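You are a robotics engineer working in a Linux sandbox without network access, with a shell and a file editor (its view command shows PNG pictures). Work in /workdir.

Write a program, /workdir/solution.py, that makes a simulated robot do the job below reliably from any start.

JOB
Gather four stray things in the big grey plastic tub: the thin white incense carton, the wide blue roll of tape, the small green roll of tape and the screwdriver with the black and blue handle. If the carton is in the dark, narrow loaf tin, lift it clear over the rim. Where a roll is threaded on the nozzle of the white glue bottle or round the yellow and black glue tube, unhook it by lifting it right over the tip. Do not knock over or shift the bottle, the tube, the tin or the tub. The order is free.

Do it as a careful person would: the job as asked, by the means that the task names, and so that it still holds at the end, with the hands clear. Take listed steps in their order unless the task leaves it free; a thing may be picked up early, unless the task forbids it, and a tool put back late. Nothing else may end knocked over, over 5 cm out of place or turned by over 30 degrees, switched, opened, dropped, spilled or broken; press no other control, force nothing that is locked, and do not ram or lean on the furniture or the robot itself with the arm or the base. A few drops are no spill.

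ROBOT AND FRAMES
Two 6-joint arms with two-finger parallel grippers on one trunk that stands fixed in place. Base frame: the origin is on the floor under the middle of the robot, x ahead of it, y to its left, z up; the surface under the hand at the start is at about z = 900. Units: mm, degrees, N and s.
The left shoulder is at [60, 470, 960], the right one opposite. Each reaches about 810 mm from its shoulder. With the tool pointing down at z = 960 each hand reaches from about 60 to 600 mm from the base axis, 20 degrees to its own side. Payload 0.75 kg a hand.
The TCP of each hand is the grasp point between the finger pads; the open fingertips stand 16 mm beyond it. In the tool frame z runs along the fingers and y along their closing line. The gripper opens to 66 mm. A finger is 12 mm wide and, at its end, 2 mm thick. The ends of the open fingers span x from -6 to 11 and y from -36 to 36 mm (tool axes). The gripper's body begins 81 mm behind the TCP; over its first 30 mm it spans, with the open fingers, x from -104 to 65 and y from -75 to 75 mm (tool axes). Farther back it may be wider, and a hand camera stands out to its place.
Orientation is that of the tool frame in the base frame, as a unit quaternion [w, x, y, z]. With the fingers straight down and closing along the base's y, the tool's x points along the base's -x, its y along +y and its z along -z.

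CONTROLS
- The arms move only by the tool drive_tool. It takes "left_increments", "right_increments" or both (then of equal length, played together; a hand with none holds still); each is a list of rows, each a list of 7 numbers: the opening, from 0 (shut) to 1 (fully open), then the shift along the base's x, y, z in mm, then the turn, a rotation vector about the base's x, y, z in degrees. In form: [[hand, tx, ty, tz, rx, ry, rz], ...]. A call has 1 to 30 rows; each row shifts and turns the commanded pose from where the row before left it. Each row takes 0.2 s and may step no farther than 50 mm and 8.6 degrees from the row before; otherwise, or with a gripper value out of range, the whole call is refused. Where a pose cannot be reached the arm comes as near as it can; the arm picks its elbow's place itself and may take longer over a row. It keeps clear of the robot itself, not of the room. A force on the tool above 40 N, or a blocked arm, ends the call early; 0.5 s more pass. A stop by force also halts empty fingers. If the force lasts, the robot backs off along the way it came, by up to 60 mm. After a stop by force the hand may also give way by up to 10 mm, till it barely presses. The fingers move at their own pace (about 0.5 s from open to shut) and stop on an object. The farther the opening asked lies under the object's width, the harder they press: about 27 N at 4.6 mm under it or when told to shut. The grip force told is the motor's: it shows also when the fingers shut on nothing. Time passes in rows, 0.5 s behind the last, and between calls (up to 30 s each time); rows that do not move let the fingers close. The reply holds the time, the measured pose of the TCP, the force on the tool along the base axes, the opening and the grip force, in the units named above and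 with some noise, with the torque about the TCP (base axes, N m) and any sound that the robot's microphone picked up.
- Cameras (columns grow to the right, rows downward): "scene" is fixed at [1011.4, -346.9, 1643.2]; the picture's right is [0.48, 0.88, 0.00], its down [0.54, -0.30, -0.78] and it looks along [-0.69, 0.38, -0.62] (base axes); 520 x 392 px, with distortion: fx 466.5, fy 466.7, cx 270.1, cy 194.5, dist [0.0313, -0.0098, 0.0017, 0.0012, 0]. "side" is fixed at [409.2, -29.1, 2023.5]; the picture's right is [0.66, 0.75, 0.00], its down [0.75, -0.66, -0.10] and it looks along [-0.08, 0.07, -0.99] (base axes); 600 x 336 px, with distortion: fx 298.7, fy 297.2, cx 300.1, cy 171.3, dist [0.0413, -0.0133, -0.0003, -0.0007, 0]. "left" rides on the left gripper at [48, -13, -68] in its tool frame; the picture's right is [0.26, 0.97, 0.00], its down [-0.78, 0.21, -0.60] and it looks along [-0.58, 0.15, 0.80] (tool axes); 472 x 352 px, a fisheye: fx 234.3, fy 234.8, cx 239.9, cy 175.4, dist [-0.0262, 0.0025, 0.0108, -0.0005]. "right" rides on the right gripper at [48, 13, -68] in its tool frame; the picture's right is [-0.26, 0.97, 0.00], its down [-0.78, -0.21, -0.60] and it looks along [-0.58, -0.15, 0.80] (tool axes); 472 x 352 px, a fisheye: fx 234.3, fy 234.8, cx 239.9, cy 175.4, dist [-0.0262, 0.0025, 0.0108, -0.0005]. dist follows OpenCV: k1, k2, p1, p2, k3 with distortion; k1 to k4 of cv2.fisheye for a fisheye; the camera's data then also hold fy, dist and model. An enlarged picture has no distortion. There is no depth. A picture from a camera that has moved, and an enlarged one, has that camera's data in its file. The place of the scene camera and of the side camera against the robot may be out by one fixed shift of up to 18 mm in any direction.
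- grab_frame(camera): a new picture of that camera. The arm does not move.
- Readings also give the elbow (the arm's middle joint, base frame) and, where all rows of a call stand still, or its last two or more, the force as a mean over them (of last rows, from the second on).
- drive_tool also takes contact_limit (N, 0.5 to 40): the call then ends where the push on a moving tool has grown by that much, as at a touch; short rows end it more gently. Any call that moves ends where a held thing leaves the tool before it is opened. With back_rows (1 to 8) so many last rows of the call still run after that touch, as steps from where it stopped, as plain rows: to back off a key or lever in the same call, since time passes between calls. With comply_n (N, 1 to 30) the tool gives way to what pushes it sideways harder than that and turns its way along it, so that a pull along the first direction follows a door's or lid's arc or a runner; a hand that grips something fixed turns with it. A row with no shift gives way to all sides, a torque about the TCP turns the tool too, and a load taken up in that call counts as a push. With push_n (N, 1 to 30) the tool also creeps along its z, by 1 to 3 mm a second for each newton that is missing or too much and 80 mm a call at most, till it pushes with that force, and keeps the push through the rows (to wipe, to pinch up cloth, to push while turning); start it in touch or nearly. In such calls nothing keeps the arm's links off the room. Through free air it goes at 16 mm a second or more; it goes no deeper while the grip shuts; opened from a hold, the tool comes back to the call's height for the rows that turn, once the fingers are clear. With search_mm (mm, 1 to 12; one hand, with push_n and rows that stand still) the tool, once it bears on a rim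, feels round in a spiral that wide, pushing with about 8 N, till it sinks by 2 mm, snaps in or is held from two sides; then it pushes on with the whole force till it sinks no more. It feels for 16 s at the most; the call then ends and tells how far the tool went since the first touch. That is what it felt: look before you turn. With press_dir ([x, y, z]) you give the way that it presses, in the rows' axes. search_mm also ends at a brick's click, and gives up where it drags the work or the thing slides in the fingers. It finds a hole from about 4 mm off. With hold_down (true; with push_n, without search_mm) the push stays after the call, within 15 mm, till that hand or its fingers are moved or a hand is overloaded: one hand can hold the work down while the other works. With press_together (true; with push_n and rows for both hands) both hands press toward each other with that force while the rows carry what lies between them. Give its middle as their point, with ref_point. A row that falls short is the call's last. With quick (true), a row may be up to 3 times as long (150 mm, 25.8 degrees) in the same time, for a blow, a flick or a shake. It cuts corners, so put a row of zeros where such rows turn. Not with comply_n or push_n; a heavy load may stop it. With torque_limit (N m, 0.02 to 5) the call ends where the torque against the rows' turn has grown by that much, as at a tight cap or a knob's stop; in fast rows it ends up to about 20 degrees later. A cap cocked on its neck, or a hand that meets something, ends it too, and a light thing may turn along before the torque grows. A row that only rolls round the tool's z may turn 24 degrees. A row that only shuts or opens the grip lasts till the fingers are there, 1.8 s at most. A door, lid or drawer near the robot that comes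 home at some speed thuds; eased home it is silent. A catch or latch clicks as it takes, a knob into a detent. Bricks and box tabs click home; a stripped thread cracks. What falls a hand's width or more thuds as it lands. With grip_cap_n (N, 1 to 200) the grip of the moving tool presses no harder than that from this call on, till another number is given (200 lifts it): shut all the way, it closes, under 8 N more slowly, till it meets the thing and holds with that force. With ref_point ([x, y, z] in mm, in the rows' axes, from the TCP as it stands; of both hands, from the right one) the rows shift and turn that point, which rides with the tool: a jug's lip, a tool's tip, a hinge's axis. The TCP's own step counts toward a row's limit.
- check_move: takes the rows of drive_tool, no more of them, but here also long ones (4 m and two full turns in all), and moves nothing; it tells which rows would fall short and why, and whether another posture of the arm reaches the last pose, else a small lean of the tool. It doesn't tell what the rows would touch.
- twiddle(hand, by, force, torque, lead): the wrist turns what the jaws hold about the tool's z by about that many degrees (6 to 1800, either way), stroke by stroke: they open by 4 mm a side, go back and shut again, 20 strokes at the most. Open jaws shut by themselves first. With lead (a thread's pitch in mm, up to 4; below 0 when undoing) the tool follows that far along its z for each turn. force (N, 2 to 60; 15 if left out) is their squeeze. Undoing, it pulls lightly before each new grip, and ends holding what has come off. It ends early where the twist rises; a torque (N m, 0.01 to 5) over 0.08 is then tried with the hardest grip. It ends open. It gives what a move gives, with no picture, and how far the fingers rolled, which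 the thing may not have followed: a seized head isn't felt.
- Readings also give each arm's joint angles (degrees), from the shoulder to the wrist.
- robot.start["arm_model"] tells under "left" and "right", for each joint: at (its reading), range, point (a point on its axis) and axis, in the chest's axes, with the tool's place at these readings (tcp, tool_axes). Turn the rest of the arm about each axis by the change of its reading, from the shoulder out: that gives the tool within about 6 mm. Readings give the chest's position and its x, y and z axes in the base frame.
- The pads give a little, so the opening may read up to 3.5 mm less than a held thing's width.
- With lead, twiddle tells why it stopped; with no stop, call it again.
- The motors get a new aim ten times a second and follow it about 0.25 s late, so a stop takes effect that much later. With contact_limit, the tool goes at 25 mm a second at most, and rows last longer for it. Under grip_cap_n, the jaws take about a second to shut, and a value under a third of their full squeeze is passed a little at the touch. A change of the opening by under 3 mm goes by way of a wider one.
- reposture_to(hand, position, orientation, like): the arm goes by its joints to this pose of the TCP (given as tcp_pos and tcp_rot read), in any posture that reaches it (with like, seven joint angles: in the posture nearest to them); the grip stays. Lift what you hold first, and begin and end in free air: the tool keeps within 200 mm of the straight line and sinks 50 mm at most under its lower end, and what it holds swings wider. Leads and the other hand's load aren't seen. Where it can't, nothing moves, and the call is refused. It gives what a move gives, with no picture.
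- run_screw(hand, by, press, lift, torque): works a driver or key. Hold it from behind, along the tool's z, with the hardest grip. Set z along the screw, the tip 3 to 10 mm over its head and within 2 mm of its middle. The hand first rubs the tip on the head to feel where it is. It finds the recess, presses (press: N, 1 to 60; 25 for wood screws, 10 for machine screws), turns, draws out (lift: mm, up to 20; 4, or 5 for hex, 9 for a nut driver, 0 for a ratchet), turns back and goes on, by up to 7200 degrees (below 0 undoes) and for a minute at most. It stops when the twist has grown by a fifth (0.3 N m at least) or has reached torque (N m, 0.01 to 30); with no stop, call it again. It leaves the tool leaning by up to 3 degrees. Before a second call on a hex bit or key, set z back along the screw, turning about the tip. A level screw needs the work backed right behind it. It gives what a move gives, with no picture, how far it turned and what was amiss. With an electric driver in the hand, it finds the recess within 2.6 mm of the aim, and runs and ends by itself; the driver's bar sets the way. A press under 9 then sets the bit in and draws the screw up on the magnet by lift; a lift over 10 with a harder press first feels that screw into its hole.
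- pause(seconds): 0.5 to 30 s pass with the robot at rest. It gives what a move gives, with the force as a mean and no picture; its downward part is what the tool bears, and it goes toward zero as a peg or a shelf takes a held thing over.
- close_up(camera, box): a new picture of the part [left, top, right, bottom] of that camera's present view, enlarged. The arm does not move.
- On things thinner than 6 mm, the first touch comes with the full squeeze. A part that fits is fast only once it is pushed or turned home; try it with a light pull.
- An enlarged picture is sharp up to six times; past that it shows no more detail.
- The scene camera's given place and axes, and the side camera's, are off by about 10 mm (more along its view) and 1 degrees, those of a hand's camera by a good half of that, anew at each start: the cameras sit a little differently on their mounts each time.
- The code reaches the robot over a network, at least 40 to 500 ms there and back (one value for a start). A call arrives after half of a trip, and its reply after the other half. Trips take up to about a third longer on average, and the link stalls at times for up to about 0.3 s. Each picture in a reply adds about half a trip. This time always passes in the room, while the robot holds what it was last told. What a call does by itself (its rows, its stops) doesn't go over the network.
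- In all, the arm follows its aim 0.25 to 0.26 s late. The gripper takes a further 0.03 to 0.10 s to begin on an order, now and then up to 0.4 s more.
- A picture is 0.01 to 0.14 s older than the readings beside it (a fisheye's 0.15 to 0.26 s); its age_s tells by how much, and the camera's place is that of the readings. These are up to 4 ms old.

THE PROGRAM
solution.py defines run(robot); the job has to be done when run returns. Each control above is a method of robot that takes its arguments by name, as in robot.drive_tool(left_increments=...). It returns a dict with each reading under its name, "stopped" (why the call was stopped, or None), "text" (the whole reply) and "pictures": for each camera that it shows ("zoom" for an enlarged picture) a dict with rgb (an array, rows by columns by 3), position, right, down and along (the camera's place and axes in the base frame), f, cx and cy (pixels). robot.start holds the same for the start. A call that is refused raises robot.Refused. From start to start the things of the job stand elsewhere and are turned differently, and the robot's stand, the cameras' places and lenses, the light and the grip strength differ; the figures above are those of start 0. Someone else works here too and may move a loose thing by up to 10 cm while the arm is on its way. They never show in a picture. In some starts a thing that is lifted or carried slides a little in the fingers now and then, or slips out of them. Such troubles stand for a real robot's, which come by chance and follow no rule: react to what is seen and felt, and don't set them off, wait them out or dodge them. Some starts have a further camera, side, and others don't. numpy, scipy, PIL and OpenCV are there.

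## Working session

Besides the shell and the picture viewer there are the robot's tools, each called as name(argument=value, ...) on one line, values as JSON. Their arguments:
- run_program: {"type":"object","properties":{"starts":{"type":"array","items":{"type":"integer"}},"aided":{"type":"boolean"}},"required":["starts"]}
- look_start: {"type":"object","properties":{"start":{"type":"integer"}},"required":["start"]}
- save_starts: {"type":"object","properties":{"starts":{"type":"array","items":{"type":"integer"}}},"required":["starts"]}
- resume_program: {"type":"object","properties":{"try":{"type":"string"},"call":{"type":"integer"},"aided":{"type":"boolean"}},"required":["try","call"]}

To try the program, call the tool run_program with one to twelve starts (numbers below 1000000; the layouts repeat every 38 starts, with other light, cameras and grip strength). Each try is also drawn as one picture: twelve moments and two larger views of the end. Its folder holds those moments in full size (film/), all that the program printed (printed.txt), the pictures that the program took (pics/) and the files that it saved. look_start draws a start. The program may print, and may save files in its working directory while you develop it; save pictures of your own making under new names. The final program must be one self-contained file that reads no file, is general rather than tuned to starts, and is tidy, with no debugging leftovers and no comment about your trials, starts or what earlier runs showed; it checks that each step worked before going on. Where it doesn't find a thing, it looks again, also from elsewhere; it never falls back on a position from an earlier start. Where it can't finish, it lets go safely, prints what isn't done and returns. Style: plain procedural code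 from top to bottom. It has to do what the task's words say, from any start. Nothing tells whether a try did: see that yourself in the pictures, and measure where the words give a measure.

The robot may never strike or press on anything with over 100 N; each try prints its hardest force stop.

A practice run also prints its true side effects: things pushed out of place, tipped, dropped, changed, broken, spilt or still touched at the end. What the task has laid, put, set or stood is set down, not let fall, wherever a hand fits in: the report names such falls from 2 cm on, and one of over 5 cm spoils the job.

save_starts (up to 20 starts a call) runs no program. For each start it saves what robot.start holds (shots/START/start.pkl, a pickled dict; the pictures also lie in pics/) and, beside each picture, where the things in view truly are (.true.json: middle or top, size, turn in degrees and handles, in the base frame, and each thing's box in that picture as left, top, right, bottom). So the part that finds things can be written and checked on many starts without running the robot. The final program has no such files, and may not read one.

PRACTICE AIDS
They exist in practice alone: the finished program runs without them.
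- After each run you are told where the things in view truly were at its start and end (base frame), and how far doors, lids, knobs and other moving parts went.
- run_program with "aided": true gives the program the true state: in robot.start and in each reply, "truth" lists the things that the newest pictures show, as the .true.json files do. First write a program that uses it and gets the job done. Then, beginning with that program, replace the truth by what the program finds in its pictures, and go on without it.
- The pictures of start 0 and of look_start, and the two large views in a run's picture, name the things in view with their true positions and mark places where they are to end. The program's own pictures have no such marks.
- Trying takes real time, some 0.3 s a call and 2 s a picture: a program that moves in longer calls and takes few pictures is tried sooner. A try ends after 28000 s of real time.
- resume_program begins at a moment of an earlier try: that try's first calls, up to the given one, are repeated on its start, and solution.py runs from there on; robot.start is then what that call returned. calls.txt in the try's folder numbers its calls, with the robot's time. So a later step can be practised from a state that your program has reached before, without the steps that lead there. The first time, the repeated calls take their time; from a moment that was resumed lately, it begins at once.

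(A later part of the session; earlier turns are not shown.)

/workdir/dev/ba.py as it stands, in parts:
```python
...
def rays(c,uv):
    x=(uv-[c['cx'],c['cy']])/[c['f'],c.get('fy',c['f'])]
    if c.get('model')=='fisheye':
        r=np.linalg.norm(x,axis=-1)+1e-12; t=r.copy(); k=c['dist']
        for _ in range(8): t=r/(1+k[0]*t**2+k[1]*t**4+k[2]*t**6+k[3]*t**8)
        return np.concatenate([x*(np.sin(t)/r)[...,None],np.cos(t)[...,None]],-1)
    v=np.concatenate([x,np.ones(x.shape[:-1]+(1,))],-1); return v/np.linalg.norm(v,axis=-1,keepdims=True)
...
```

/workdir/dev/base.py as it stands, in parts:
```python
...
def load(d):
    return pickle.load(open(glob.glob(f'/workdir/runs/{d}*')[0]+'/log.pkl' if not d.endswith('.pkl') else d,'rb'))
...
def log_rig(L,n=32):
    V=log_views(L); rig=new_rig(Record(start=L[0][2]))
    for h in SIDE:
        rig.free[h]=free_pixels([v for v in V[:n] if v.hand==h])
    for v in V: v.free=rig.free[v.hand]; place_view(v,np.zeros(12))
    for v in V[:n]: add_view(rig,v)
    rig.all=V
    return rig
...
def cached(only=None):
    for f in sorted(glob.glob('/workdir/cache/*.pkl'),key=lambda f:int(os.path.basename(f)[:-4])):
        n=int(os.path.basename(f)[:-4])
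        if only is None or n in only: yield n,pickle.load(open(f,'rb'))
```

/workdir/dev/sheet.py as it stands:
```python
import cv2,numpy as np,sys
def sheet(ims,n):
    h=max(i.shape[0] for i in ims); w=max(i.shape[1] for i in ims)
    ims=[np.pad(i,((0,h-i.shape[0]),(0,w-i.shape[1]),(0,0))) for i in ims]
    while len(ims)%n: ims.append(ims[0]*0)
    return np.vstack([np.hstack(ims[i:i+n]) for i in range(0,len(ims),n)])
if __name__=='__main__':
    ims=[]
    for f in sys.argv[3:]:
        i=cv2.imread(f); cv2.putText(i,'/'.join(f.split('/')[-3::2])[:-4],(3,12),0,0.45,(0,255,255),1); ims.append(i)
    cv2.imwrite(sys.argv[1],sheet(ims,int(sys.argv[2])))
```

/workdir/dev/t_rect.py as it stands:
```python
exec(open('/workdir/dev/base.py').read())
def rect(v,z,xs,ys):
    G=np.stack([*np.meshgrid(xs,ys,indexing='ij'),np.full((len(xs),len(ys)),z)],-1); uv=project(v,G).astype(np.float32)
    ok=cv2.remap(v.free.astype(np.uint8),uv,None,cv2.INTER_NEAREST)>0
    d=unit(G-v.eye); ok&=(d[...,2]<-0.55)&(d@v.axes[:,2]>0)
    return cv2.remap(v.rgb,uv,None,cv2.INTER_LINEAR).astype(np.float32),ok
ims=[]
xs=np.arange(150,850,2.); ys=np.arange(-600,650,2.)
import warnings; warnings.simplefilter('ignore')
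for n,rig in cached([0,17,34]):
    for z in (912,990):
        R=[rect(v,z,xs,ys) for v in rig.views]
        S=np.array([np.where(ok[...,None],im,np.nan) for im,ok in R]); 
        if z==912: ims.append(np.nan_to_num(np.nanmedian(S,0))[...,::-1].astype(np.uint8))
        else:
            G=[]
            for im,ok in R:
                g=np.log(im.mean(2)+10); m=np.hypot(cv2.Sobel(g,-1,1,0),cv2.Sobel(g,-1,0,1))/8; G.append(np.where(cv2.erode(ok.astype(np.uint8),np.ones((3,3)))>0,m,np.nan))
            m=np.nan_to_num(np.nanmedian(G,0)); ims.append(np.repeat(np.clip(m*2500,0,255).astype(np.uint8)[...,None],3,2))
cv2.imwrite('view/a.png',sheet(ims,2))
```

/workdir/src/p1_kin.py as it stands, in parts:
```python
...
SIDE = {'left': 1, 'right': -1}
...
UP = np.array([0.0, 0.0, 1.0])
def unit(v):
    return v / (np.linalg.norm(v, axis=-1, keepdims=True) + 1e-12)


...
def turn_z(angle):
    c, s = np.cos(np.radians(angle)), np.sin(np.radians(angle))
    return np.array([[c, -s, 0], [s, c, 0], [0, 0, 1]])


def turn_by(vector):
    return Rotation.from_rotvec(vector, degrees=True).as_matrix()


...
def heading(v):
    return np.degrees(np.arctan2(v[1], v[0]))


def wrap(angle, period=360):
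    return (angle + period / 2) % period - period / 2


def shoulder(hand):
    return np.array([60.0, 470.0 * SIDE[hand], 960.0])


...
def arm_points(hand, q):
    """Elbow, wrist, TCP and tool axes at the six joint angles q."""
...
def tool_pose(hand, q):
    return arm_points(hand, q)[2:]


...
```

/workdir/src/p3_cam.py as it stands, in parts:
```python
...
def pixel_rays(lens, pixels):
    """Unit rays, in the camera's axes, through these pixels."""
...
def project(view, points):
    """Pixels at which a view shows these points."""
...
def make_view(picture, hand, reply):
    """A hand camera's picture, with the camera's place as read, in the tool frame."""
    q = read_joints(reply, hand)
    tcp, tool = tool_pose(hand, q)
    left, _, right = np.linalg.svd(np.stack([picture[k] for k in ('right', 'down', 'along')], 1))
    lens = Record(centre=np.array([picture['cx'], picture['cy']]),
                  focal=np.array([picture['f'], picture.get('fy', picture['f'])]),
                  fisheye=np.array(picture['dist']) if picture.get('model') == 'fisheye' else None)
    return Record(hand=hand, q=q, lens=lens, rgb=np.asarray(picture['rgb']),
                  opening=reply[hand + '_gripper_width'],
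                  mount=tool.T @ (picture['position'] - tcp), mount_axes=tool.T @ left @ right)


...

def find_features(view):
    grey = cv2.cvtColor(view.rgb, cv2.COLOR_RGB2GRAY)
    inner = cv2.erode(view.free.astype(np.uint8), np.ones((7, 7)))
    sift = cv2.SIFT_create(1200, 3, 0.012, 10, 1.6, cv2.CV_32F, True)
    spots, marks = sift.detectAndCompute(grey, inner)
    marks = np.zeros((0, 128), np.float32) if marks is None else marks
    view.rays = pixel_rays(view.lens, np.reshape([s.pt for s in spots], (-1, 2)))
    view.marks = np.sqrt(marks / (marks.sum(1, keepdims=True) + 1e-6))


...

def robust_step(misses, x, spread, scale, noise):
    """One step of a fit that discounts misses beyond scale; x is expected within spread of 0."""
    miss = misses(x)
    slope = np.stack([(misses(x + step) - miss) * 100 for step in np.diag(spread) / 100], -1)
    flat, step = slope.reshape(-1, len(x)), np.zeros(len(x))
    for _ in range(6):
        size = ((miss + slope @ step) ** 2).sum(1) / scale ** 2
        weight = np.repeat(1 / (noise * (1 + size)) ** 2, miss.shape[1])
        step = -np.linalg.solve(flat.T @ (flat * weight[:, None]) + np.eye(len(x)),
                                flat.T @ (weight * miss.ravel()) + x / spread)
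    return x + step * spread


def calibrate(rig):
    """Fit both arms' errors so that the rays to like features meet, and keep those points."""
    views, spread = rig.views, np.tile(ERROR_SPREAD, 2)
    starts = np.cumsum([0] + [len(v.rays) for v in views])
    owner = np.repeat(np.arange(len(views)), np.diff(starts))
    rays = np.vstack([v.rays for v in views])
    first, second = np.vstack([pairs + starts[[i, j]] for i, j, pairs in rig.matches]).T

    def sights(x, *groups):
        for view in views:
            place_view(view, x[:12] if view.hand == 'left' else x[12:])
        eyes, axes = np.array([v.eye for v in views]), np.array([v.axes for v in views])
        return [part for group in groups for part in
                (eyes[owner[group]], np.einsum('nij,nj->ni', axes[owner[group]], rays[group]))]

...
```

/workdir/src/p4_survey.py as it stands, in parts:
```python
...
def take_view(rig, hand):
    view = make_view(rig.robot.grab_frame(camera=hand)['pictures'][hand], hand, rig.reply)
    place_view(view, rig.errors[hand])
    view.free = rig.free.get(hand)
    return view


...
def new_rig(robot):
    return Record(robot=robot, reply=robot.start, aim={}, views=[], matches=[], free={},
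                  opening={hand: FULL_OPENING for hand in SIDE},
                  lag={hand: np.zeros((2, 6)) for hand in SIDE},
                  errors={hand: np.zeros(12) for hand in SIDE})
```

View /workdir/view/a.png

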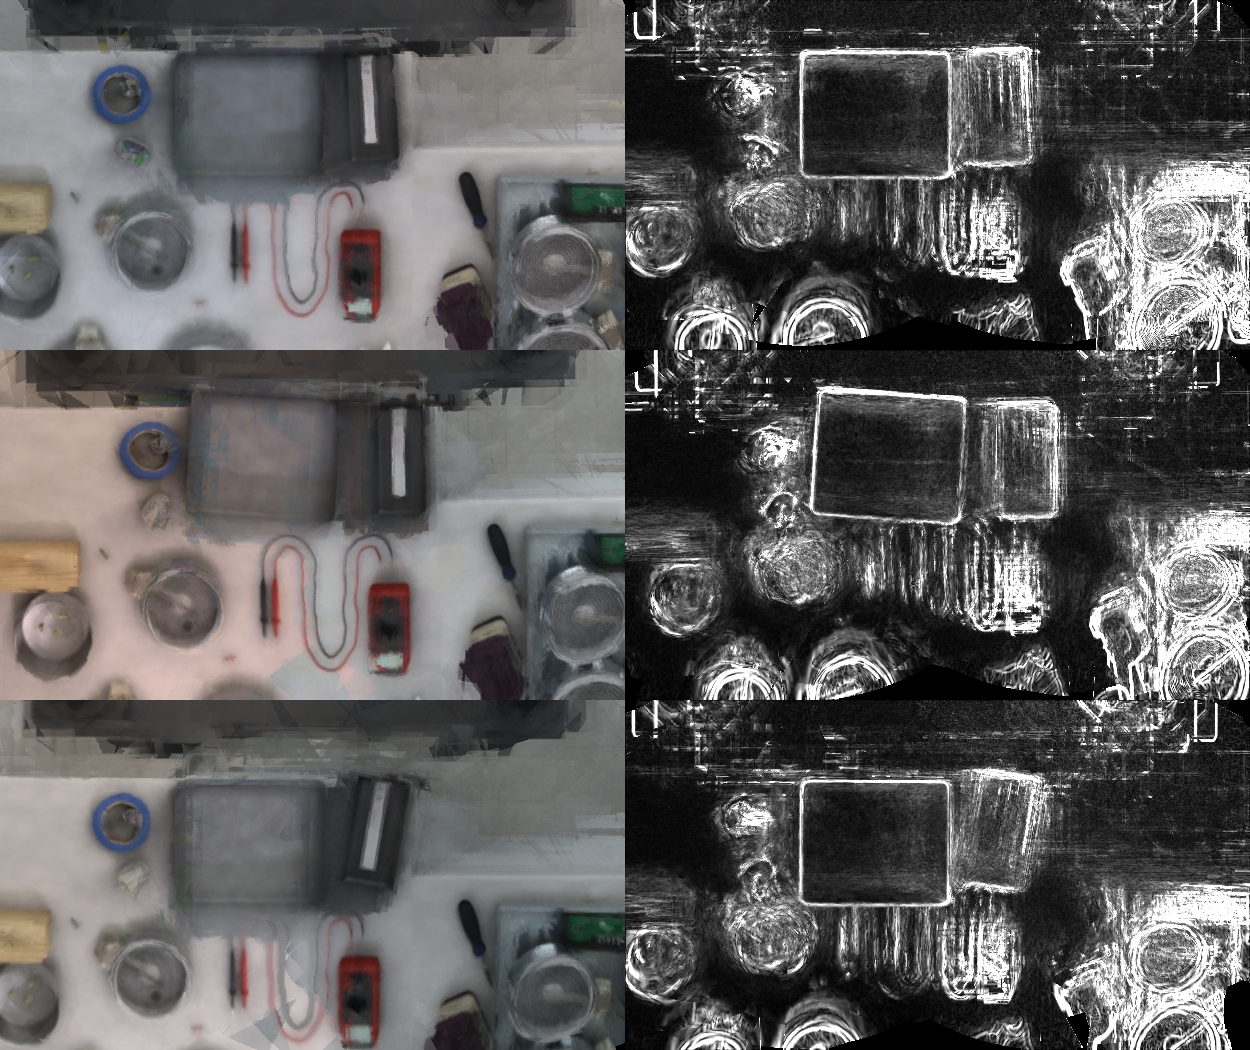

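```bash
cd /workdir && cat > dev/t_rect2.py <<'E'
exec(open('/workdir/dev/t_rect.py').read().split('ims=[]')[0])
import warnings; warnings.simplefilter('ignore')
ims=[]
for n,rig in cached([4,11,37]):
    T=rig.truth
    for name,h,z,half in (('bit screwdriver','left',916,100),('insulating tape','right',1040,50),('masking tape','right',925,66.667),('contact glue tube','right',1050,50),('loaf tin','left',970,150)):
        c=T[name]['centre']; cell=half/180
        xs=c[0]+np.arange(-180,180)*cell; ys=c[1]+np.arange(-180,180)*cell
        V=[v for v in rig.views if v.hand==h]
        V=[v for v in V if rect(v,z,xs[180:181],ys[180:181])[1].all()]
        V=sorted(V,key=lambda v:np.linalg.norm(v.eye-[c[0],c[1],z]))[:7]
        S=np.array([np.where(ok[...,None],im,np.nan) for im,ok in (rect(v,z,xs,ys) for v in V)])
        im=np.clip(np.nan_to_num(np.nanmedian(S,0))[...,::-1]*1.3,0,255).astype(np.uint8).copy()
        for k in range(-15,16):
            p=int(180+k*10/cell); cv2.line(im,(p,0),(p,6 if k%5 else 14),(0,255,255)); cv2.line(im,(0,p),(6 if k%5 else 14,p),(0,255,255))
        cv2.circle(im,(180,180),2,(0,0,255),-1); ims.append(im)
    print({k:T[k] for k in('bit screwdriver','contact glue tube','loaf tin')})
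cv2.imwrite('view/a.png',sheet(ims,5))
E
python3 dev/t_rect2.py
```

```text
{'bit screwdriver': {'name': 'bit screwdriver', 'centre': [572.0, 353.0, 914.0], 'size': [33.0, 33.0, 166.0], 'yaw': 108.0, 'tilt': 92, 'foot_top_z': [891.0, 938.0]}, 'contact glue tube': {'name': 'contact glue tube', 'centre': [330.0, -340.0, 975.0], 'size': [48.0, 31.0, 150.0], 'yaw': -90.0, 'tilt': 0, 'foot_top_z': [900.0, 1050.0]}, 'loaf tin': {'name': 'loaf tin', 'centre': [365.0, 145.0, 935.0], 'size': [250.0, 130.0, 70.0], 'yaw': 0.0, 'tilt': 0, 'foot_top_z': [900.0, 970.0]}}
{'bit screwdriver': {'name': 'bit screwdriver', 'centre': [672.0, 353.0, 914.0], 'size': [33.0, 33.0, 166.0], 'yaw': 108.0, 'tilt': 92, 'foot_top_z': [891.0, 938.0]}, 'contact glue tube': {'name': 'contact glue tube', 'centre': [430.0, -340.0, 975.0], 'size': [48.0, 31.0, 150.0], 'yaw': -90.0, 'tilt': 0, 'foot_top_z': [900.0, 1050.0]}, 'loaf tin': {'name': 'loaf tin', 'centre': [445.0, 150.0, 935.0], 'size': [250.0, 130.0, 70.0], 'yaw': 170.0, 'tilt': 0, 'foot_top_z': [900.0, 970.0]}}
{'bit screwdriver': {'name': 'bit screwdriver', 'centre': [672.0, 403.0, 914.0], 'size': [33.0, 33.0, 166.0], 'yaw': 108.0, 'tilt': 92, 'foot_top_z': [891.0, 938.0]}, 'contact glue tube': {'name': 'contact glue tube', 'centre': [430.0, -290.0, 975.0], 'size': [48.0, 31.0, 150.0], 'yaw': -90.0, 'tilt': 0, 'foot_top_z': [900.0, 1050.0]}, 'loaf tin': {'name': 'loaf tin', 'centre': [473.0, 182.0, 935.0], 'size': [250.0, 130.0, 70.0], 'yaw': -179.0, 'tilt': 0, 'foot_top_z': [900.0, 970.0]}}
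```

View /workdir/view/a.png

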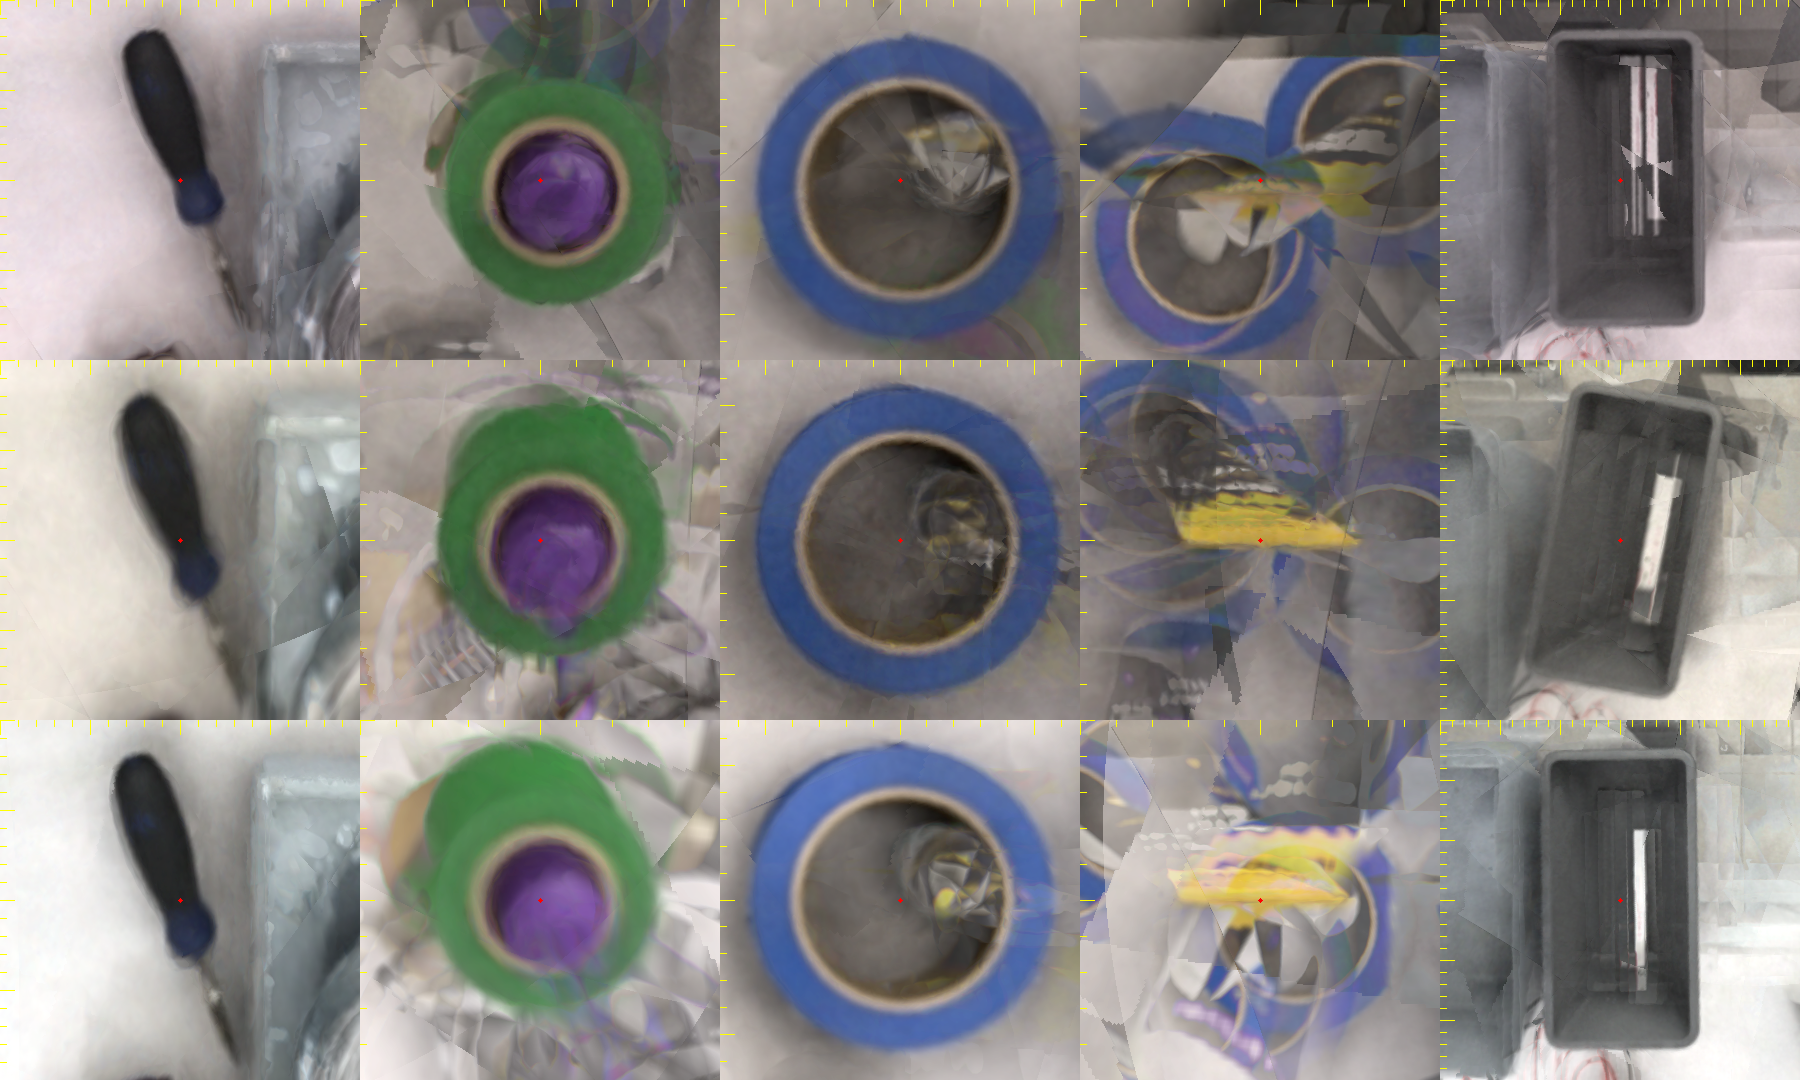

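```bash
cd /workdir && cat > src/p5_find.py <<'E'
# ---------------------------------------------------------------- finding things

BENCH, FLOOR = 900.0, 904.0  # heights of the bench and of the floors of tub and tin
BENCH_AREA = ((170, 860), (-640, 640))
TUB_SIZE, TIN_SIZE = np.array([250, 300, 90.0]), np.array([250, 130, 70.0])
CARTON_SIZE = np.array([172, 26, 14.0])
ROLL_SIZE = {'green roll': (31, 20.5, 17, 19), 'blue roll': (56, 40.5, 38, 25)}  # radii, height
HANDLE = np.array([(-43, 6), (-40, 11), (-32, 14.5), (-15, 16.5), (0, 16), (20, 12.5), (35, 10.5),
                   (45, 12.5), (53, 13), (61, 10), (65, 5)])  # radius along the screwdriver
SCREWDRIVER_TIP = 123.0
BOTTLE_TOP, TUBE_TOP, ROLL_ON_BOTTLE = 1075.0, 1050.0, 1030.5
LAYER = {'carton': 'white', 'green roll': 'green', 'blue roll': 'blue', 'screwdriver': 'black'}
HALF_HEIGHT = {'carton': 7.0, 'green roll': 9.5, 'blue roll': 12.5, 'screwdriver': 15.5}


def circle(radius, height, count=40):
    angle = np.arange(count) * 2 * np.pi / count
    return np.stack([radius * np.cos(angle), radius * np.sin(angle), np.full(count, height)], 1)


def corners_of(kind):
    """Points, in a thing's own frame, whose hull is what its colour layer shows of it."""
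    if kind == 'carton':
        return np.array([(x, y, z) for x in (-1, 1) for y in (-1, 1) for z in (-1, 1)]) * CARTON_SIZE / 2
    if kind == 'screwdriver':
        return np.vstack([circle(radius, along, 20) for along, radius in HANDLE])[:, [2, 0, 1]]
    outer, _, _, height = ROLL_SIZE[kind]
    return np.vstack([circle(outer, -height / 2), circle(outer, height / 2)])


def rounded_box(u, v, size, radius):
    """Signed distance from a rectangle with round corners."""
    du, dv = np.abs(u) - size[0] / 2 + radius, np.abs(v) - size[1] / 2 + radius
    return np.hypot(np.maximum(du, 0), np.maximum(dv, 0)) + np.minimum(np.maximum(du, dv), 0) - radius


def plan_distance(kind, u, v):
    """Signed distance from what is matched of a thing when it is seen from above."""
    if kind == 'tub':
        return np.abs(rounded_box(u, v, TUB_SIZE - 3, 14)) - 3.5
    if kind == 'tin':
        return np.abs(rounded_box(u, v, TIN_SIZE - 1, 14)) - 3.5
    if kind == 'carton':
        return rounded_box(u, v, CARTON_SIZE, 1)
    if kind == 'screwdriver':
        return np.min([np.hypot(u - np.clip(along, -43 + r, 65 - r), v) - r
                       for along in range(-43, 66, 4) for r in [np.interp(along, *HANDLE.T)]], 0)
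    if kind == 'bottle':
        return np.hypot(u, v) - 11
    if kind == 'tube':
        return rounded_box(u, v, (7, 46), 2)
    outer, core, _, _ = ROLL_SIZE[kind]
    return np.abs(np.hypot(u, v) - (outer + core) / 2) - (outer - core) / 2


def layer_of(view, name):
    """How much each pixel looks like the named colour, from about 0 to 1."""
    rgb = cv2.GaussianBlur(view.rgb.astype(np.float32), (0, 0), 0.6) / view.white
    red, green, blue = cv2.split(rgb)
    total = red + green + blue + 0.25
    if name == 'grey':
        return np.log(total) / 1.2
    if name == 'white':
        return np.log(rgb.min(2) + 0.1) / 1.1
    if name == 'black':
        return -np.log(np.minimum(red, 1) + 0.25) / 1.0
    excess = {'blue': (blue - red) / 0.24 - np.maximum(red - green, 0) / 0.1,
              'green': (green - np.maximum(red, blue)) / 0.2,
              'purple': (np.minimum(red, blue) - green) / 0.12,
              'yellow': (np.minimum(red, green) - blue) / 0.25}[name]
    return np.clip(excess / total, 0, 1.2)


def sample(image, pixels, outside=np.nan):
    pixels = np.asarray(pixels, np.float32)
    return cv2.remap(image, pixels, None, cv2.INTER_LINEAR, borderValue=outside)


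def masked_layer(view, name):
    if name not in view.layers:
        view.layers[name] = np.where(view.free, layer_of(view, name), np.nan).astype(np.float32)
    return view.layers[name]


def plan_map(views, name, height, area, cell=2.0):
    """The views' median of a layer, or of its edges, on a level plane; with the plane's points."""
    xs, ys = [np.arange(low, high, cell) for low, high in area]
    grid = np.stack([*np.meshgrid(xs, ys, indexing='ij'), np.full((len(xs), len(ys)), height)], -1)
    stack = []
    for view in views:
        ray = unit(grid - view.eye)
        level = sample(masked_layer(view, 'grey' if name == 'edges' else name), project(view, grid))
        if name == 'edges':
            level = np.minimum(np.hypot(*np.gradient(level)) * 40 / cell, 1.5)
        stack.append(np.where(ray[..., 2] < -0.55, level, np.nan))
    stack = np.sort(stack, 0)
    count = np.isfinite(stack).sum(0)[None]
    middle = (np.take_along_axis(stack, (count - 1) // 2, 0) + np.take_along_axis(stack, count // 2, 0))[0] / 2
    return np.where(count[0] >= min(2, len(views)), middle, np.nan).astype(np.float32), grid


def match_plan(kind, level, grid, yaws, evenness):
    """Score, place and yaw at which a thing's shape stands out best from its surroundings."""
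    cell = grid[1, 0, 0] - grid[0, 0, 0]
    reach = {'tub': 210, 'tin': 155, 'carton': 100, 'screwdriver': 80}.get(kind, 70)
    steps = np.arange(-(reach // cell), reach // cell + 1) * cell
    x, y = np.meshgrid(steps, steps, indexing='ij')
    known, level = np.isfinite(level).astype(np.float32), np.nan_to_num(level)
    best = (-np.inf, grid[0, 0], 0)
    for yaw in yaws:
        c, s = turn_z(yaw)[:2, 0]
        distance = plan_distance(kind, c * x + s * y, c * y - s * x)
        score = np.zeros_like(level)
        for sign, zone in ((1, distance < -1), (-1, (distance > 2) & (distance < 10))):
            kernel = (zone / zone.sum()).astype(np.float32)
            share, total, squares = [cv2.filter2D(m, -1, kernel, borderType=cv2.BORDER_CONSTANT)
                                     for m in (known, level, level ** 2)]
            mean = total / np.maximum(share, 0.01)
            scatter = np.sqrt(np.maximum(squares / np.maximum(share, 0.01) - mean ** 2, 0))
            score += np.where(share > 0.6, sign * mean - evenness * scatter, -9)
        peak = np.unravel_index(score.argmax(), score.shape)
        best = max(best, (score[peak], grid[peak], yaw), key=lambda entry: entry[0])
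    return best


def around(point, reach):
    return [(c - reach, c + reach) for c in point[:2]]


def search(views, kind, layer, height, area):
    """The best match for a thing at this height: over the whole area first, then finely."""
    span = {'tub': 180, 'tin': 180, 'carton': 180, 'tube': 180, 'screwdriver': 360}.get(kind, 1)
    pitch, evenness = (4, 0.15) if layer == 'edges' else (8, 0.5)
    rough = plan_map(views, layer, height, area, 2.0 if kind in ('tube', 'bottle') else 3.0)
    _, place, yaw = match_plan(kind, *rough, range(0, span, pitch), evenness)
    fine = plan_map(views, layer, height, around(place, 190 if layer == 'edges' else 110), 1.5)
    yaws = yaw + np.linspace(-0.75, 0.75, 9) * pitch if span > 1 else [0]
    score, place, yaw = match_plan(kind, *fine, yaws, evenness)
    return Record(kind=kind, centre=place.copy(), axes=turn_z(yaw), score=float(score))


def outline(view, thing):
    """Points along a thing's outline in a view, and the outward direction there in the picture."""
    corners = thing.centre + corners_of(thing.kind) @ thing.axes.T
    look = unit(thing.centre - view.eye)
    side = unit(np.cross(look, view.axes[:, 1]))
    depth = np.maximum((corners - view.eye) @ look, 1)
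    flat = (corners - view.eye) @ np.stack([side, np.cross(look, side)], 1) / depth[:, None]
    order = cv2.convexHull((flat * 1000).astype(np.float32), returnPoints=False)[:, 0]
    order = np.append(order, order[0])
    length = np.append(0, np.cumsum(np.linalg.norm(np.diff(flat[order], axis=0), axis=1)))
    at = (np.arange(64) + 0.5) / 64 * length[-1]
    loops = [([np.stack([np.interp(s, length, c) for c in corners[order].T], 1)
               for s in (at, at + length[-1] / 500)], 1)]
    if thing.kind in ROLL_SIZE and abs(look @ thing.axes[:, 2]) > 0.4:
        _, core, _, height = ROLL_SIZE[thing.kind]
        ring = thing.centre + circle(core, -np.sign(look @ thing.axes[:, 2]) * height / 2, 320) @ thing.axes.T
        loops.append(([ring[::10], ring[1::10]], -1))
    points, normals = [], []
    for (here, ahead), outward in loops:
        pixels = project(view, here)
        normal = unit(project(view, ahead) - pixels)[:, ::-1] * [1, -1]
        points.append(here)
        normals.append(normal * outward * np.sign((normal * (pixels - pixels.mean(0))).sum()))
    return np.vstack(points), np.vstack(normals)


def find_edges(view, thing, reach):
    """Where a thing's colour ends near its expected outline, within reach mm."""
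    points, normals = outline(view, thing)
    pixels = project(view, points)
    reach = max(reach * view.lens.focal[0] / np.linalg.norm(thing.centre - view.eye), 2.5)
    offsets = np.arange(-int(2 * reach) - 5, int(2 * reach) + 6) / 2
    profile = sample(masked_layer(view, LAYER[thing.kind]),
                     pixels[:, None] + offsets[:, None] * normals[:, None])
    kernel = np.array([[1, 2, 3, 3, 2, 0, -2, -3, -3, -2, -1]], np.float32) / 11
    fall = cv2.filter2D(profile, -1, kernel)[:, 5:-5]
    shown = np.isfinite(fall[:, len(offsets) // 2 - 5]) & ((points - view.eye) @ view.axes[:, 2] > 0)
    fall = np.nan_to_num(fall)
    peak = (fall * (1 - 0.4 * (offsets[5:-5] / reach) ** 2))[:, 1:-1].argmax(1) + 1
    before, top, after = [fall[np.arange(len(fall)), peak + k] for k in (-1, 0, 1)]
    shift = offsets[5:-5][peak] + np.clip((before - after) / np.minimum(before + after - 2 * top, -1e-6), -2, 2) / 4
    found = shown & (top > 0.1)
    return Record(view=view, own=((points - thing.centre) @ thing.axes)[found], normals=normals[found],
                  pixels=(pixels + shift[:, None] * normals)[found], shown=int(shown.sum()),
                  close=int((found & (np.abs(shift) < 1.5)).sum()))


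def fit_thing(views, guess, shift=(15, 15, 5), turn=(3, 3, 10), reach=12):
    """Move a thing's model until its outline lies on the edges in all views."""
    spread, x = np.array([*shift, *turn, 0.4], float), np.zeros(7)
    views = [v for v in views if unit(guess.centre - v.eye) @ v.axes[:, 2] > 0.45
             and unit(guess.centre - v.eye)[2] < -0.45]

    def moved(x):
        return Record(kind=guess.kind, centre=guess.centre + x[:3], axes=turn_by(x[3:6]) @ guess.axes)

    def misses(x):
        thing = moved(x)
        return np.concatenate([np.zeros(1)] + [
            ((project(e.view, thing.centre + e.own @ thing.axes.T) - e.pixels) * e.normals).sum(1) + x[6]
            for e in edges])[:, None]

    for part in (1, 1, 0.6, 0.4, 0.25, 0.2):
        edges = [find_edges(view, moved(x), reach * part) for view in views]
        x = robust_step(misses, x, spread, max(reach * part / 3, 1), 2.0)
    thing = moved(x)
    edges = [find_edges(view, thing, 3) for view in views]
    thing.shown = sum(e.shown for e in edges)
    thing.score = sum(e.close for e in edges) / max(thing.shown, 40)
    return thing


def search_thing(views, kind, bases, area):
    """The best fit of a thing that lies flat on one of these heights."""
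    fits = []
    for base in bases:
        middle = base + HALF_HEIGHT[kind]
        guess = search(views, kind, LAYER[kind], middle + HALF_HEIGHT[kind] * (kind != 'screwdriver'), area)
        guess.centre[2] = middle
        fits.append(fit_thing(views, guess))
        fits[-1].plan_score = guess.score
    return max(fits, key=lambda thing: thing.plan_score)


E
python3 - <<'E'
s=open('/workdir/src/p4_survey.py').read()
s=s.replace("""    view.free = rig.free.get(hand)
""","""    view.free, view.white = rig.free.get(hand), rig.white.get(hand)
""").replace("""    for view in views:
        view.free = rig.free[view.hand]
""","""    rig.white = {hand: white_level([v for v in views if v.hand == hand], rig.free[hand]) for hand in SIDE}
    for view in views:
        view.free, view.white = rig.free[view.hand], rig.white[view.hand]
""").replace("free={},","free={}, white={},")
open('/workdir/src/p4_survey.py','w').write(s)
s=open('/workdir/src/p3_cam.py').read()
s=s.replace("rgb=np.asarray(picture['rgb']),","rgb=np.asarray(picture['rgb']), layers={},")
s=s.replace('''def find_features''','''def white_level(views, free):
    """The colour in which a camera shows the light grey of the bench."""
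    pixels = np.vstack([v.rgb[free][::7] for v in views]).astype(np.float32)
    low, high = np.percentile(pixels.sum(1), [55, 85])
    return np.median(pixels[(pixels.sum(1) > low) & (pixels.sum(1) <= high)], 0)


def find_features''')
open('/workdir/src/p3_cam.py','w').write(s)
s=open('/workdir/dev/base.py').read()
s=s.replace("if only is None or n in only: yield n,pickle.load(open(f,'rb'))","""if only is None or n in only:
            rig=pickle.load(open(f,'rb')); rig.white={h:white_level([v for v in rig.views if v.hand==h],rig.free[h]) for h in SIDE}
            for v in rig.all: v.layers={}; v.white=rig.white[v.hand]
            yield n,rig""")
s=s.replace("for v in V: v.free=rig.free[v.hand];","""rig.white={h:white_level([v for v in V[:n] if v.hand==h],rig.free[h]) for h in SIDE}
    for v in V: v.free=rig.free[v.hand]; v.white=rig.white[v.hand];""")
open('/workdir/dev/base.py','w').write(s)
E
cat > dev/t_find.py <<'E'
exec(open('/workdir/dev/base.py').read())
NAME={'tub':'scrap tub','tin':'loaf tin','carton':'incense box','bottle':'glue bottle','green roll':'insulating tape','tube':'contact glue tube','blue roll':'masking tape','screwdriver':'bit screwdriver'}
def err(t,T):
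    T=T[NAME[t.kind]]; c=np.array(T['centre']); y=heading(t.axes[:,0]); 
    if t.kind=='screwdriver': d=t.centre+t.axes[:,0]*40-c; dy=wrap(y-T['yaw']+90)
    else: d=t.centre-c; dy=wrap(y-T['yaw']+(0 if t.kind=='tin' else 90),180)
    if t.kind in ROLL_SIZE or t.kind=='bottle': dy=0
    if t.kind not in LAYER: d[2]=0
    return '%-6s %5.1f %5.1f %5.1f y%5.1f t%4.1f s%.2f/%.2f'%(t.kind[:6],*d,dy,np.degrees(np.arccos(min(1,t.axes[2,2]))),t.score,getattr(t,'plan_score',0))
if __name__=='__main__':
  for n,rig in cached([int(a) for a in sys.argv[1:]] or None):
    t0=time.time(); V=rig.views; out=[]
    for kind,layer,z in (('tub','edges',990),('tin','edges',970),('bottle','purple',1046),('tube','yellow',1042)):
        out.append(search(V,kind,layer,z,BENCH_AREA))
    for kind,b in (('carton',[904]),('green roll',[902,1021]),('blue roll',[900]),('screwdriver',[900])):
        out.append(search_thing(V,kind,b,BENCH_AREA))
    print(n,'%.0fs'%(time.time()-t0),' | '.join(err(t,rig.truth) for t in out[:4])); print('     ',' | '.join(err(t,rig.truth) for t in out[4:]))
E
python3 dev/t_find.py
```

```text
0 11s tub     -1.0   0.5   0.0 y  0.0 t 0.0 s0.69/0.00 | tin     -1.0   0.5   0.0 y -0.5 t 0.0 s0.45/0.00 | bottle  -3.0  -1.0   0.0 y  0.0 t 0.0 s0.32/0.00 | tube    -4.5  -0.5   0.0 y -1.0 t 0.0 s0.38/0.00
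      carton  -1.6   1.3   6.2 y  0.2 t 4.7 s0.57/0.78 | green   -3.3   0.3   5.5 y  0.0 t 1.3 s0.79/0.51 | blue r  -1.9  -0.4   5.1 y  0.0 t 1.9 s0.80/0.66 | screwd  -0.1   1.4   7.0 y  0.9 t 1.2 s0.88/0.62
2 10s tub      0.5  -3.5   0.0 y  0.0 t 0.0 s0.78/0.00 | tin      1.5  -1.5   0.0 y -1.0 t 0.0 s0.40/0.00 | bottle  -3.5  -2.5   0.0 y  0.0 t 0.0 s0.34/0.00 | tube    -5.0  -2.5   0.0 y -1.0 t 0.0 s0.55/0.00
      carton   1.5  -2.0   2.2 y -0.6 t 0.7 s0.75/0.80 | green   -3.5  -1.4   1.7 y  0.0 t 1.5 s0.82/0.53 | blue r  -3.2  -1.6   2.2 y  0.0 t 1.6 s0.80/0.57 | screwd   4.5  -4.0   3.5 y -0.3 t 1.5 s0.84/0.61
4 10s tub      2.0   2.0   0.0 y  0.0 t 0.0 s0.83/0.00 | tin     -1.0   4.5   0.0 y  0.0 t 0.0 s0.42/0.00 | bottle   1.0   1.5   0.0 y  0.0 t 0.0 s0.35/0.00 | tube     3.0   5.5   0.0 y  0.0 t 0.0 s0.49/0.00
      carton  -0.5   3.2   3.6 y  0.5 t 3.2 s0.56/0.83 | green    3.2   4.5   0.5 y  0.0 t 0.7 s0.90/0.61 | blue r   3.4   2.9   2.2 y  0.0 t 1.6 s0.84/0.77 | screwd  -1.2   5.4  -0.2 y  1.0 t 0.8 s0.88/0.63
7 11s tub     -0.5  -3.5   0.0 y  0.0 t 0.0 s0.76/0.00 | tin     -0.5  -5.5   0.0 y  0.0 t 0.0 s0.45/0.00 | bottle  -8.5  -2.5   0.0 y  0.0 t 0.0 s0.32/0.00 | tube    -3.0  -0.5   0.0 y -5.5 t 0.0 s0.61/0.00
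      carton   0.1  -5.5   2.3 y -0.1 t 3.5 s0.69/0.91 | green   -2.5  -2.6   0.8 y  0.0 t 0.3 s0.76/0.25 | blue r  -2.6  -1.9   1.3 y  0.0 t 1.2 s0.74/0.63 | screwd   3.4  -6.0   3.7 y  0.4 t 1.9 s0.91/0.61
10 11s tub     -1.5   1.5   0.0 y  0.0 t 0.0 s0.70/0.00 | tin     -3.0  -0.5   0.0 y  0.0 t 0.0 s0.48/0.00 | bottle  -6.0   3.0   0.0 y  0.0 t 0.0 s0.28/0.00 | tube    -4.5   3.5   0.0 y  0.0 t 0.0 s0.65/0.00
      carton  -2.6  -0.5   8.2 y  0.6 t 4.9 s0.49/0.86 | green   -2.9   2.4   4.8 y  0.0 t 0.5 s0.84/0.39 | blue r  -1.5   1.4   5.1 y  0.0 t 0.2 s0.76/0.68 | screwd  -2.1   0.8   6.5 y  0.8 t 1.7 s0.89/0.61
11 11s tub      1.0   2.0   0.0 y  0.0 t 0.0 s0.78/0.00 | tin     -1.5   2.5   0.0 y -0.5 t 0.0 s0.48/0.00 | bottle  -6.0   2.0   0.0 y  0.0 t 0.0 s0.31/0.00 | tube    -0.5   3.5   0.0 y -5.5 t 0.0 s0.76/0.00
      carton  -1.1   2.5   7.6 y  0.1 t 0.3 s0.57/0.76 | green    0.4   3.2   2.8 y  0.0 t 0.8 s0.88/0.26 | blue r   0.3   2.6   3.0 y  0.0 t 1.1 s0.84/0.81 | screwd   1.4   3.8   4.4 y  0.8 t 0.9 s0.90/0.56
12 12s tub      1.0  -1.0   0.0 y  0.0 t 0.0 s0.86/0.00 | tin     -2.0   1.5   0.0 y  0.0 t 0.0 s0.51/0.00 | bottle  -7.5  -1.5   0.0 y  0.0 t 0.0 s0.31/0.00 | tube    -0.5  -1.0   0.0 y -4.0 t 0.0 s0.71/0.00
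      carton  -0.9   1.0   6.8 y  0.3 t 6.7 s0.44/0.85 | green    1.3  -0.9   2.5 y  0.0 t 1.2 s0.85/0.22 | blue r   0.8  -1.5   2.8 y  0.0 t 1.2 s0.78/0.81 | screwd   0.0   3.0   4.8 y  1.5 t 1.4 s0.92/0.60
16 12s tub      0.0   3.5   0.0 y  0.5 t 0.0 s0.72/0.00 | tin     -4.0   1.5   0.0 y  0.0 t 0.0 s0.51/0.00 | bottle   0.5   1.0   0.0 y  0.0 t 0.0 s0.31/0.00 | tube    -1.0   1.0   0.0 y  0.5 t 0.0 s0.40/0.00
      carton  -3.2   2.2   6.4 y  0.5 t 6.1 s0.62/0.76 | green    0.1   3.5   4.6 y  0.0 t 0.4 s0.88/0.63 | blue r   1.0   2.3   5.0 y  0.0 t 1.6 s0.84/0.71 | screwd  -3.0   4.3   6.7 y  0.8 t 0.9 s0.90/0.60
17 12s tub      9.5   6.0   0.0 y  0.0 t 0.0 s0.65/0.00 | tin      5.0   4.0   0.0 y  0.8 t 0.0 s0.56/0.00 | bottle  11.0   7.0   0.0 y  0.0 t 0.0 s0.29/0.00 | tube     5.5   7.5   0.0 y  0.0 t 0.0 s0.68/0.00
      carton   5.7   4.0   9.7 y  1.0 t 0.7 s0.43/0.86 | green    8.8   9.0   5.6 y  0.0 t 0.8 s0.88/0.48 | blue r  10.6   6.6   5.8 y  0.0 t 2.2 s0.71/0.58 | screwd   3.4   7.5   6.9 y  1.2 t 1.3 s0.89/0.62
18 11s tub      1.0  -0.5   0.0 y  0.0 t 0.0 s0.84/0.00 | tin     -1.5   3.0   0.0 y -0.5 t 0.0 s0.48/0.00 | bottle  -6.5   0.5   0.0 y  0.0 t 0.0 s0.30/0.00 | tube    -0.5   1.5   0.0 y -5.5 t 0.0 s0.69/0.00
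      carton  -1.1   2.5   3.8 y -0.2 t 3.3 s0.72/0.80 | green    1.1   0.9   0.5 y  0.0 t 1.1 s0.80/0.24 | blue r   0.6   0.2   1.2 y  0.0 t 1.6 s0.78/0.65 | screwd   1.7   3.6   2.5 y  0.7 t 1.3 s0.88/0.57
22 11s tub      0.5   0.5   0.0 y  0.0 t 0.0 s0.79/0.00 | tin     -2.5   1.5   0.0 y  0.8 t 0.0 s0.47/0.00 | bottle   1.5   1.0   0.0 y  0.0 t 0.0 s0.37/0.00 | tube     1.0   1.0   0.0 y -1.0 t 0.0 s0.39/0.00
      carton  -1.8   1.6   6.9 y  0.6 t 6.7 s0.58/0.83 | green    1.7   1.3   1.5 y  0.0 t 0.5 s0.75/0.63 | blue r   1.6   0.9   3.0 y  0.0 t 1.9 s0.78/0.72 | screwd  -1.9   3.6   5.9 y  1.3 t 1.3 s0.88/0.64
28 12s tub      2.0  -5.0   0.0 y -0.8 t 0.0 s0.90/0.00 | tin      1.5  -4.0   0.0 y  0.0 t 0.0 s0.58/0.00 | bottle  -4.5  -5.0   0.0 y  0.0 t 0.0 s0.34/0.00 | tube    -2.5  -3.0   0.0 y -1.0 t 0.0 s0.71/0.00
      carton   2.6  -3.4   2.9 y -0.2 t 1.1 s0.65/0.89 | green   -1.0  -4.4   1.2 y  0.0 t 0.7 s0.86/0.51 | blue r  -0.6  -4.3   1.8 y  0.0 t 1.6 s0.75/0.59 | screwd   5.8  -4.1   4.5 y  0.3 t 2.0 s0.91/0.63
34 11s tub      6.0  -1.0   0.0 y -0.8 t 0.0 s0.70/0.00 | tin      5.0  -1.0   0.0 y  0.2 t 0.0 s0.46/0.00 | bottle   1.0  -1.0   0.0 y  0.0 t 0.0 s0.32/0.00 | tube     1.5  -1.5   0.0 y -1.0 t 0.0 s0.46/0.00
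      carton   4.1  -1.0   6.4 y -0.7 t 4.8 s0.58/0.81 | green    3.1  -0.1   3.5 y  0.0 t 0.8 s0.81/0.44 | blue r   3.2  -0.4   4.4 y  0.0 t 1.3 s0.77/0.68 | screwd   7.6  -1.0   3.9 y  0.4 t 1.0 s0.90/0.66
37 13s tub      1.0   0.0   0.0 y  0.0 t 0.0 s0.83/0.00 | tin     -1.0  -1.0   0.0 y -1.0 t 0.0 s0.50/0.00 | bottle  -7.0  -2.0   0.0 y  0.0 t 0.0 s0.31/0.00 | tube    -1.0   1.5   0.0 y -5.5 t 0.0 s0.68/0.00
      carton  -1.1  -0.1   7.5 y -0.0 t 7.8 s0.52/0.88 | green   -0.5   1.0   2.0 y  0.0 t 0.9 s0.84/0.23 | blue r  -0.7   0.7   2.1 y  0.0 t 1.0 s0.74/0.73 | screwd   0.7   1.0   5.6 y  1.2 t 1.8 s0.91/0.60
```

```bash
cd /workdir && cat > dev/t_sag.py <<'E'
exec(open('/workdir/dev/t_find.py').read().split("if __name__")[0])
import re
src=open('/workdir/src/p3_cam.py').read()
mode=sys.argv[1]
ERROR_SPREAD=np.array([0.8,0.4,0.3,3,1,1.5,8,8,8,.5,.5,.4]+{'sag':[1,1,1,1e-4,1e-4,1e-4],'lens':[1e-4,1e-4,1e-4,1,1,1],'none':[1e-4]*6}[mode])
def place_view(view,errors):
    e,w,p,R=arm_points(view.hand,view.q); hd=turn_z(-SIDE[view.hand]*view.q[0])[:,0]; re,rw,rt=[(x-shoulder(view.hand))@hd for x in(e,w,p)]
    com=(rw+rt)/2; d=np.zeros(6); d[1]=errors[12]*(re+.5*rw+com)/1000; d[2]=errors[13]*((rw-re)*.7+com-re)/500; d[4]=errors[14]*(com-rw)/100
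    view.tcp,view.tool=tool_pose(view.hand,view.q+errors[:6]+d)
    view.eye=view.tcp+view.tool@(view.mount+errors[6:9]); view.axes=view.tool@turn_by(errors[9:12])@view.mount_axes
    view.le=errors[15:]
c=src[src.index('def calibrate'):].replace('x[:12]','x[:18]').replace('x[12:]','x[18:]')
c=c.replace("rays[group]))]","fix(group)))]").replace("    def sights","""    pix=np.vstack([project(v,v.eye+v.rays@v.axes.T) for v in views])
    def fix(g):
        le=np.array([v.le for v in views])[owner[g]]; L=views[0].lens
        return pixel_rays(L,(pix[g]-L.centre+le[:,1:])*(1+le[:,:1]/100)+L.centre) if mode=='lens' else rays[g]
    def sights""")
exec(c); exec(src[src.index('def robust_step'):src.index('def calibrate')])
A=[]
for n,rig in cached():
    rig.errors={h:np.r_[rig.errors[h],np.zeros(6)] for h in SIDE}
    calibrate(rig); T=rig.truth; z=[]
    for kind in ('green roll','blue roll'):
        c=np.array(T[NAME[kind]]['centre']); t=fit_thing([v for v in rig.views if v.hand=='right'],Record(kind=kind,centre=c+[0,0,2],axes=np.eye(3))); z.append(t.centre[2]-c[2])
    A.append(np.r_[rig.errors['left'],z]); A.append(np.r_[rig.errors['right'],z])
A=np.array(A); print(mode); print('mean',A.mean(0)); print('sd  ',A.std(0))
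E
(python3 dev/t_sag.py none; python3 dev/t_sag.py lens) & python3 dev/t_sag.py sag; wait
```

```text
sag
mean [ 0.16 -0.06 -0.1  -0.41  0.29  0.35 -1.24  1.46  0.06 -0.11 -0.03  0.04  0.05 -0.09 -0.02  0.    0.    0.    3.01  3.57]
sd   [0.72 0.2  0.11 2.03 0.99 2.63 6.2  4.15 7.54 0.31 0.39 0.19 0.08 0.14 0.09 0.   0.   0.   1.59 1.26]
none
mean [ 0.15  0.03 -0.27 -0.41  0.32  0.35 -1.28  1.45  0.41 -0.12 -0.02  0.04  0.   -0.   -0.    0.    0.    0.    2.68  3.24]
sd   [0.73 0.23 0.31 2.02 1.01 2.63 6.24 4.17 7.63 0.31 0.38 0.19 0.   0.   0.   0.   0.   0.   1.78 1.51]
lens
mean [ 0.15  0.05 -0.28 -0.4   0.33  0.33 -0.78  1.4  -0.54 -0.08 -0.04  0.04  0.   -0.   -0.   -0.18  0.22 -0.13  2.72  3.23]
sd   [0.72 0.24 0.3  2.02 1.   2.63 6.07 4.2  7.51 0.29 0.37 0.18 0.   0.   0.   0.13 0.31 0.52 2.36 2.36]
```

```bash
cd /workdir && cat > dev/t_rect3.py <<'E'
exec(open('/workdir/dev/t_find.py').read().split("if __name__")[0])
ims=[]
def mark(im,cell,n):
    for k in range(-20,21):
        p=int(n/2+k*10/cell); cv2.line(im,(p,0),(p,6 if k%5 else 14),(0,255,255)); cv2.line(im,(0,p),(6 if k%5 else 14,p),(0,255,255))
    return im
for n,rig in cached([4,37]):
    V=rig.views
    for kind,z in (('tub',990),('tin',970)):
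        t=search(V,kind,'edges',z+2,BENCH_AREA)
        W=[v for v in V if (abs((v.eye-t.centre)[:2])<([150,170] if kind=='tub' else [170,90])).all()]
        m,g=plan_map(W,'grey',906,around(t.centre,168),0.8); m=np.nan_to_num(m); lo,hi=np.percentile(m[m!=0],[2,75])
        ims.append(mark(cv2.cvtColor(np.clip((m-lo)/(hi-lo)*255,0,255).astype(np.uint8),8),.8,420))
    # side elevations
    for kind,layer,z in (('bottle','purple',1046),('tube','yellow',1042)):
        t=search(V,kind,layer,z,BENCH_AREA) if kind=='tube' else search_thing(V,'green roll',[1021],BENCH_AREA)
        c=np.r_[t.centre[:2],990]
        W=[v for v in V if unit(c-v.eye)@v.axes[:,2]>.6 and np.isfinite(sample(masked_layer(v,'grey'),project(v,c+np.outer([-50,0,50],UP))[None])).all()]
        v=min(W,key=lambda v:np.linalg.norm(c-v.eye)*(1+8*abs(unit(c-v.eye)[2])**3)); s=unit(np.cross(c-v.eye,UP))
        a=(np.arange(420)-210)*.5; G=c+a[None,:,None]*s-a[:,None,None]*UP
        ims.append(mark(cv2.remap(v.rgb,project(v,G).astype(np.float32),None,cv2.INTER_CUBIC)[...,::-1].copy(),.5,420)); print(unit(c-v.eye))
cv2.imwrite('view/a.png',sheet(ims,4))
E
python3 dev/t_rect3.py; ls runs/006_start0/pics | grep zoom | head -30
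```

```text
[ 0.28 -0.92 -0.28]
[-0.22 -0.91 -0.35]
[ 0.85 -0.13 -0.5 ]
[-0.07 -0.92 -0.39]
016_zoom.json
016_zoom.png
017_zoom.json
017_zoom.png
020_zoom.json
020_zoom.png
021_zoom.json
021_zoom.png
023_zoom.json
023_zoom.png
024_zoom.json
024_zoom.png
034_zoom.json
034_zoom.png
035_zoom.json
035_zoom.png
040_zoom.json
040_zoom.png
041_zoom.json
041_zoom.png
042_zoom.json
042_zoom.png
043_zoom.json
043_zoom.png
044_zoom.json
044_zoom.png
045_zoom.json
045_zoom.png
046_zoom.json
046_zoom.png
```

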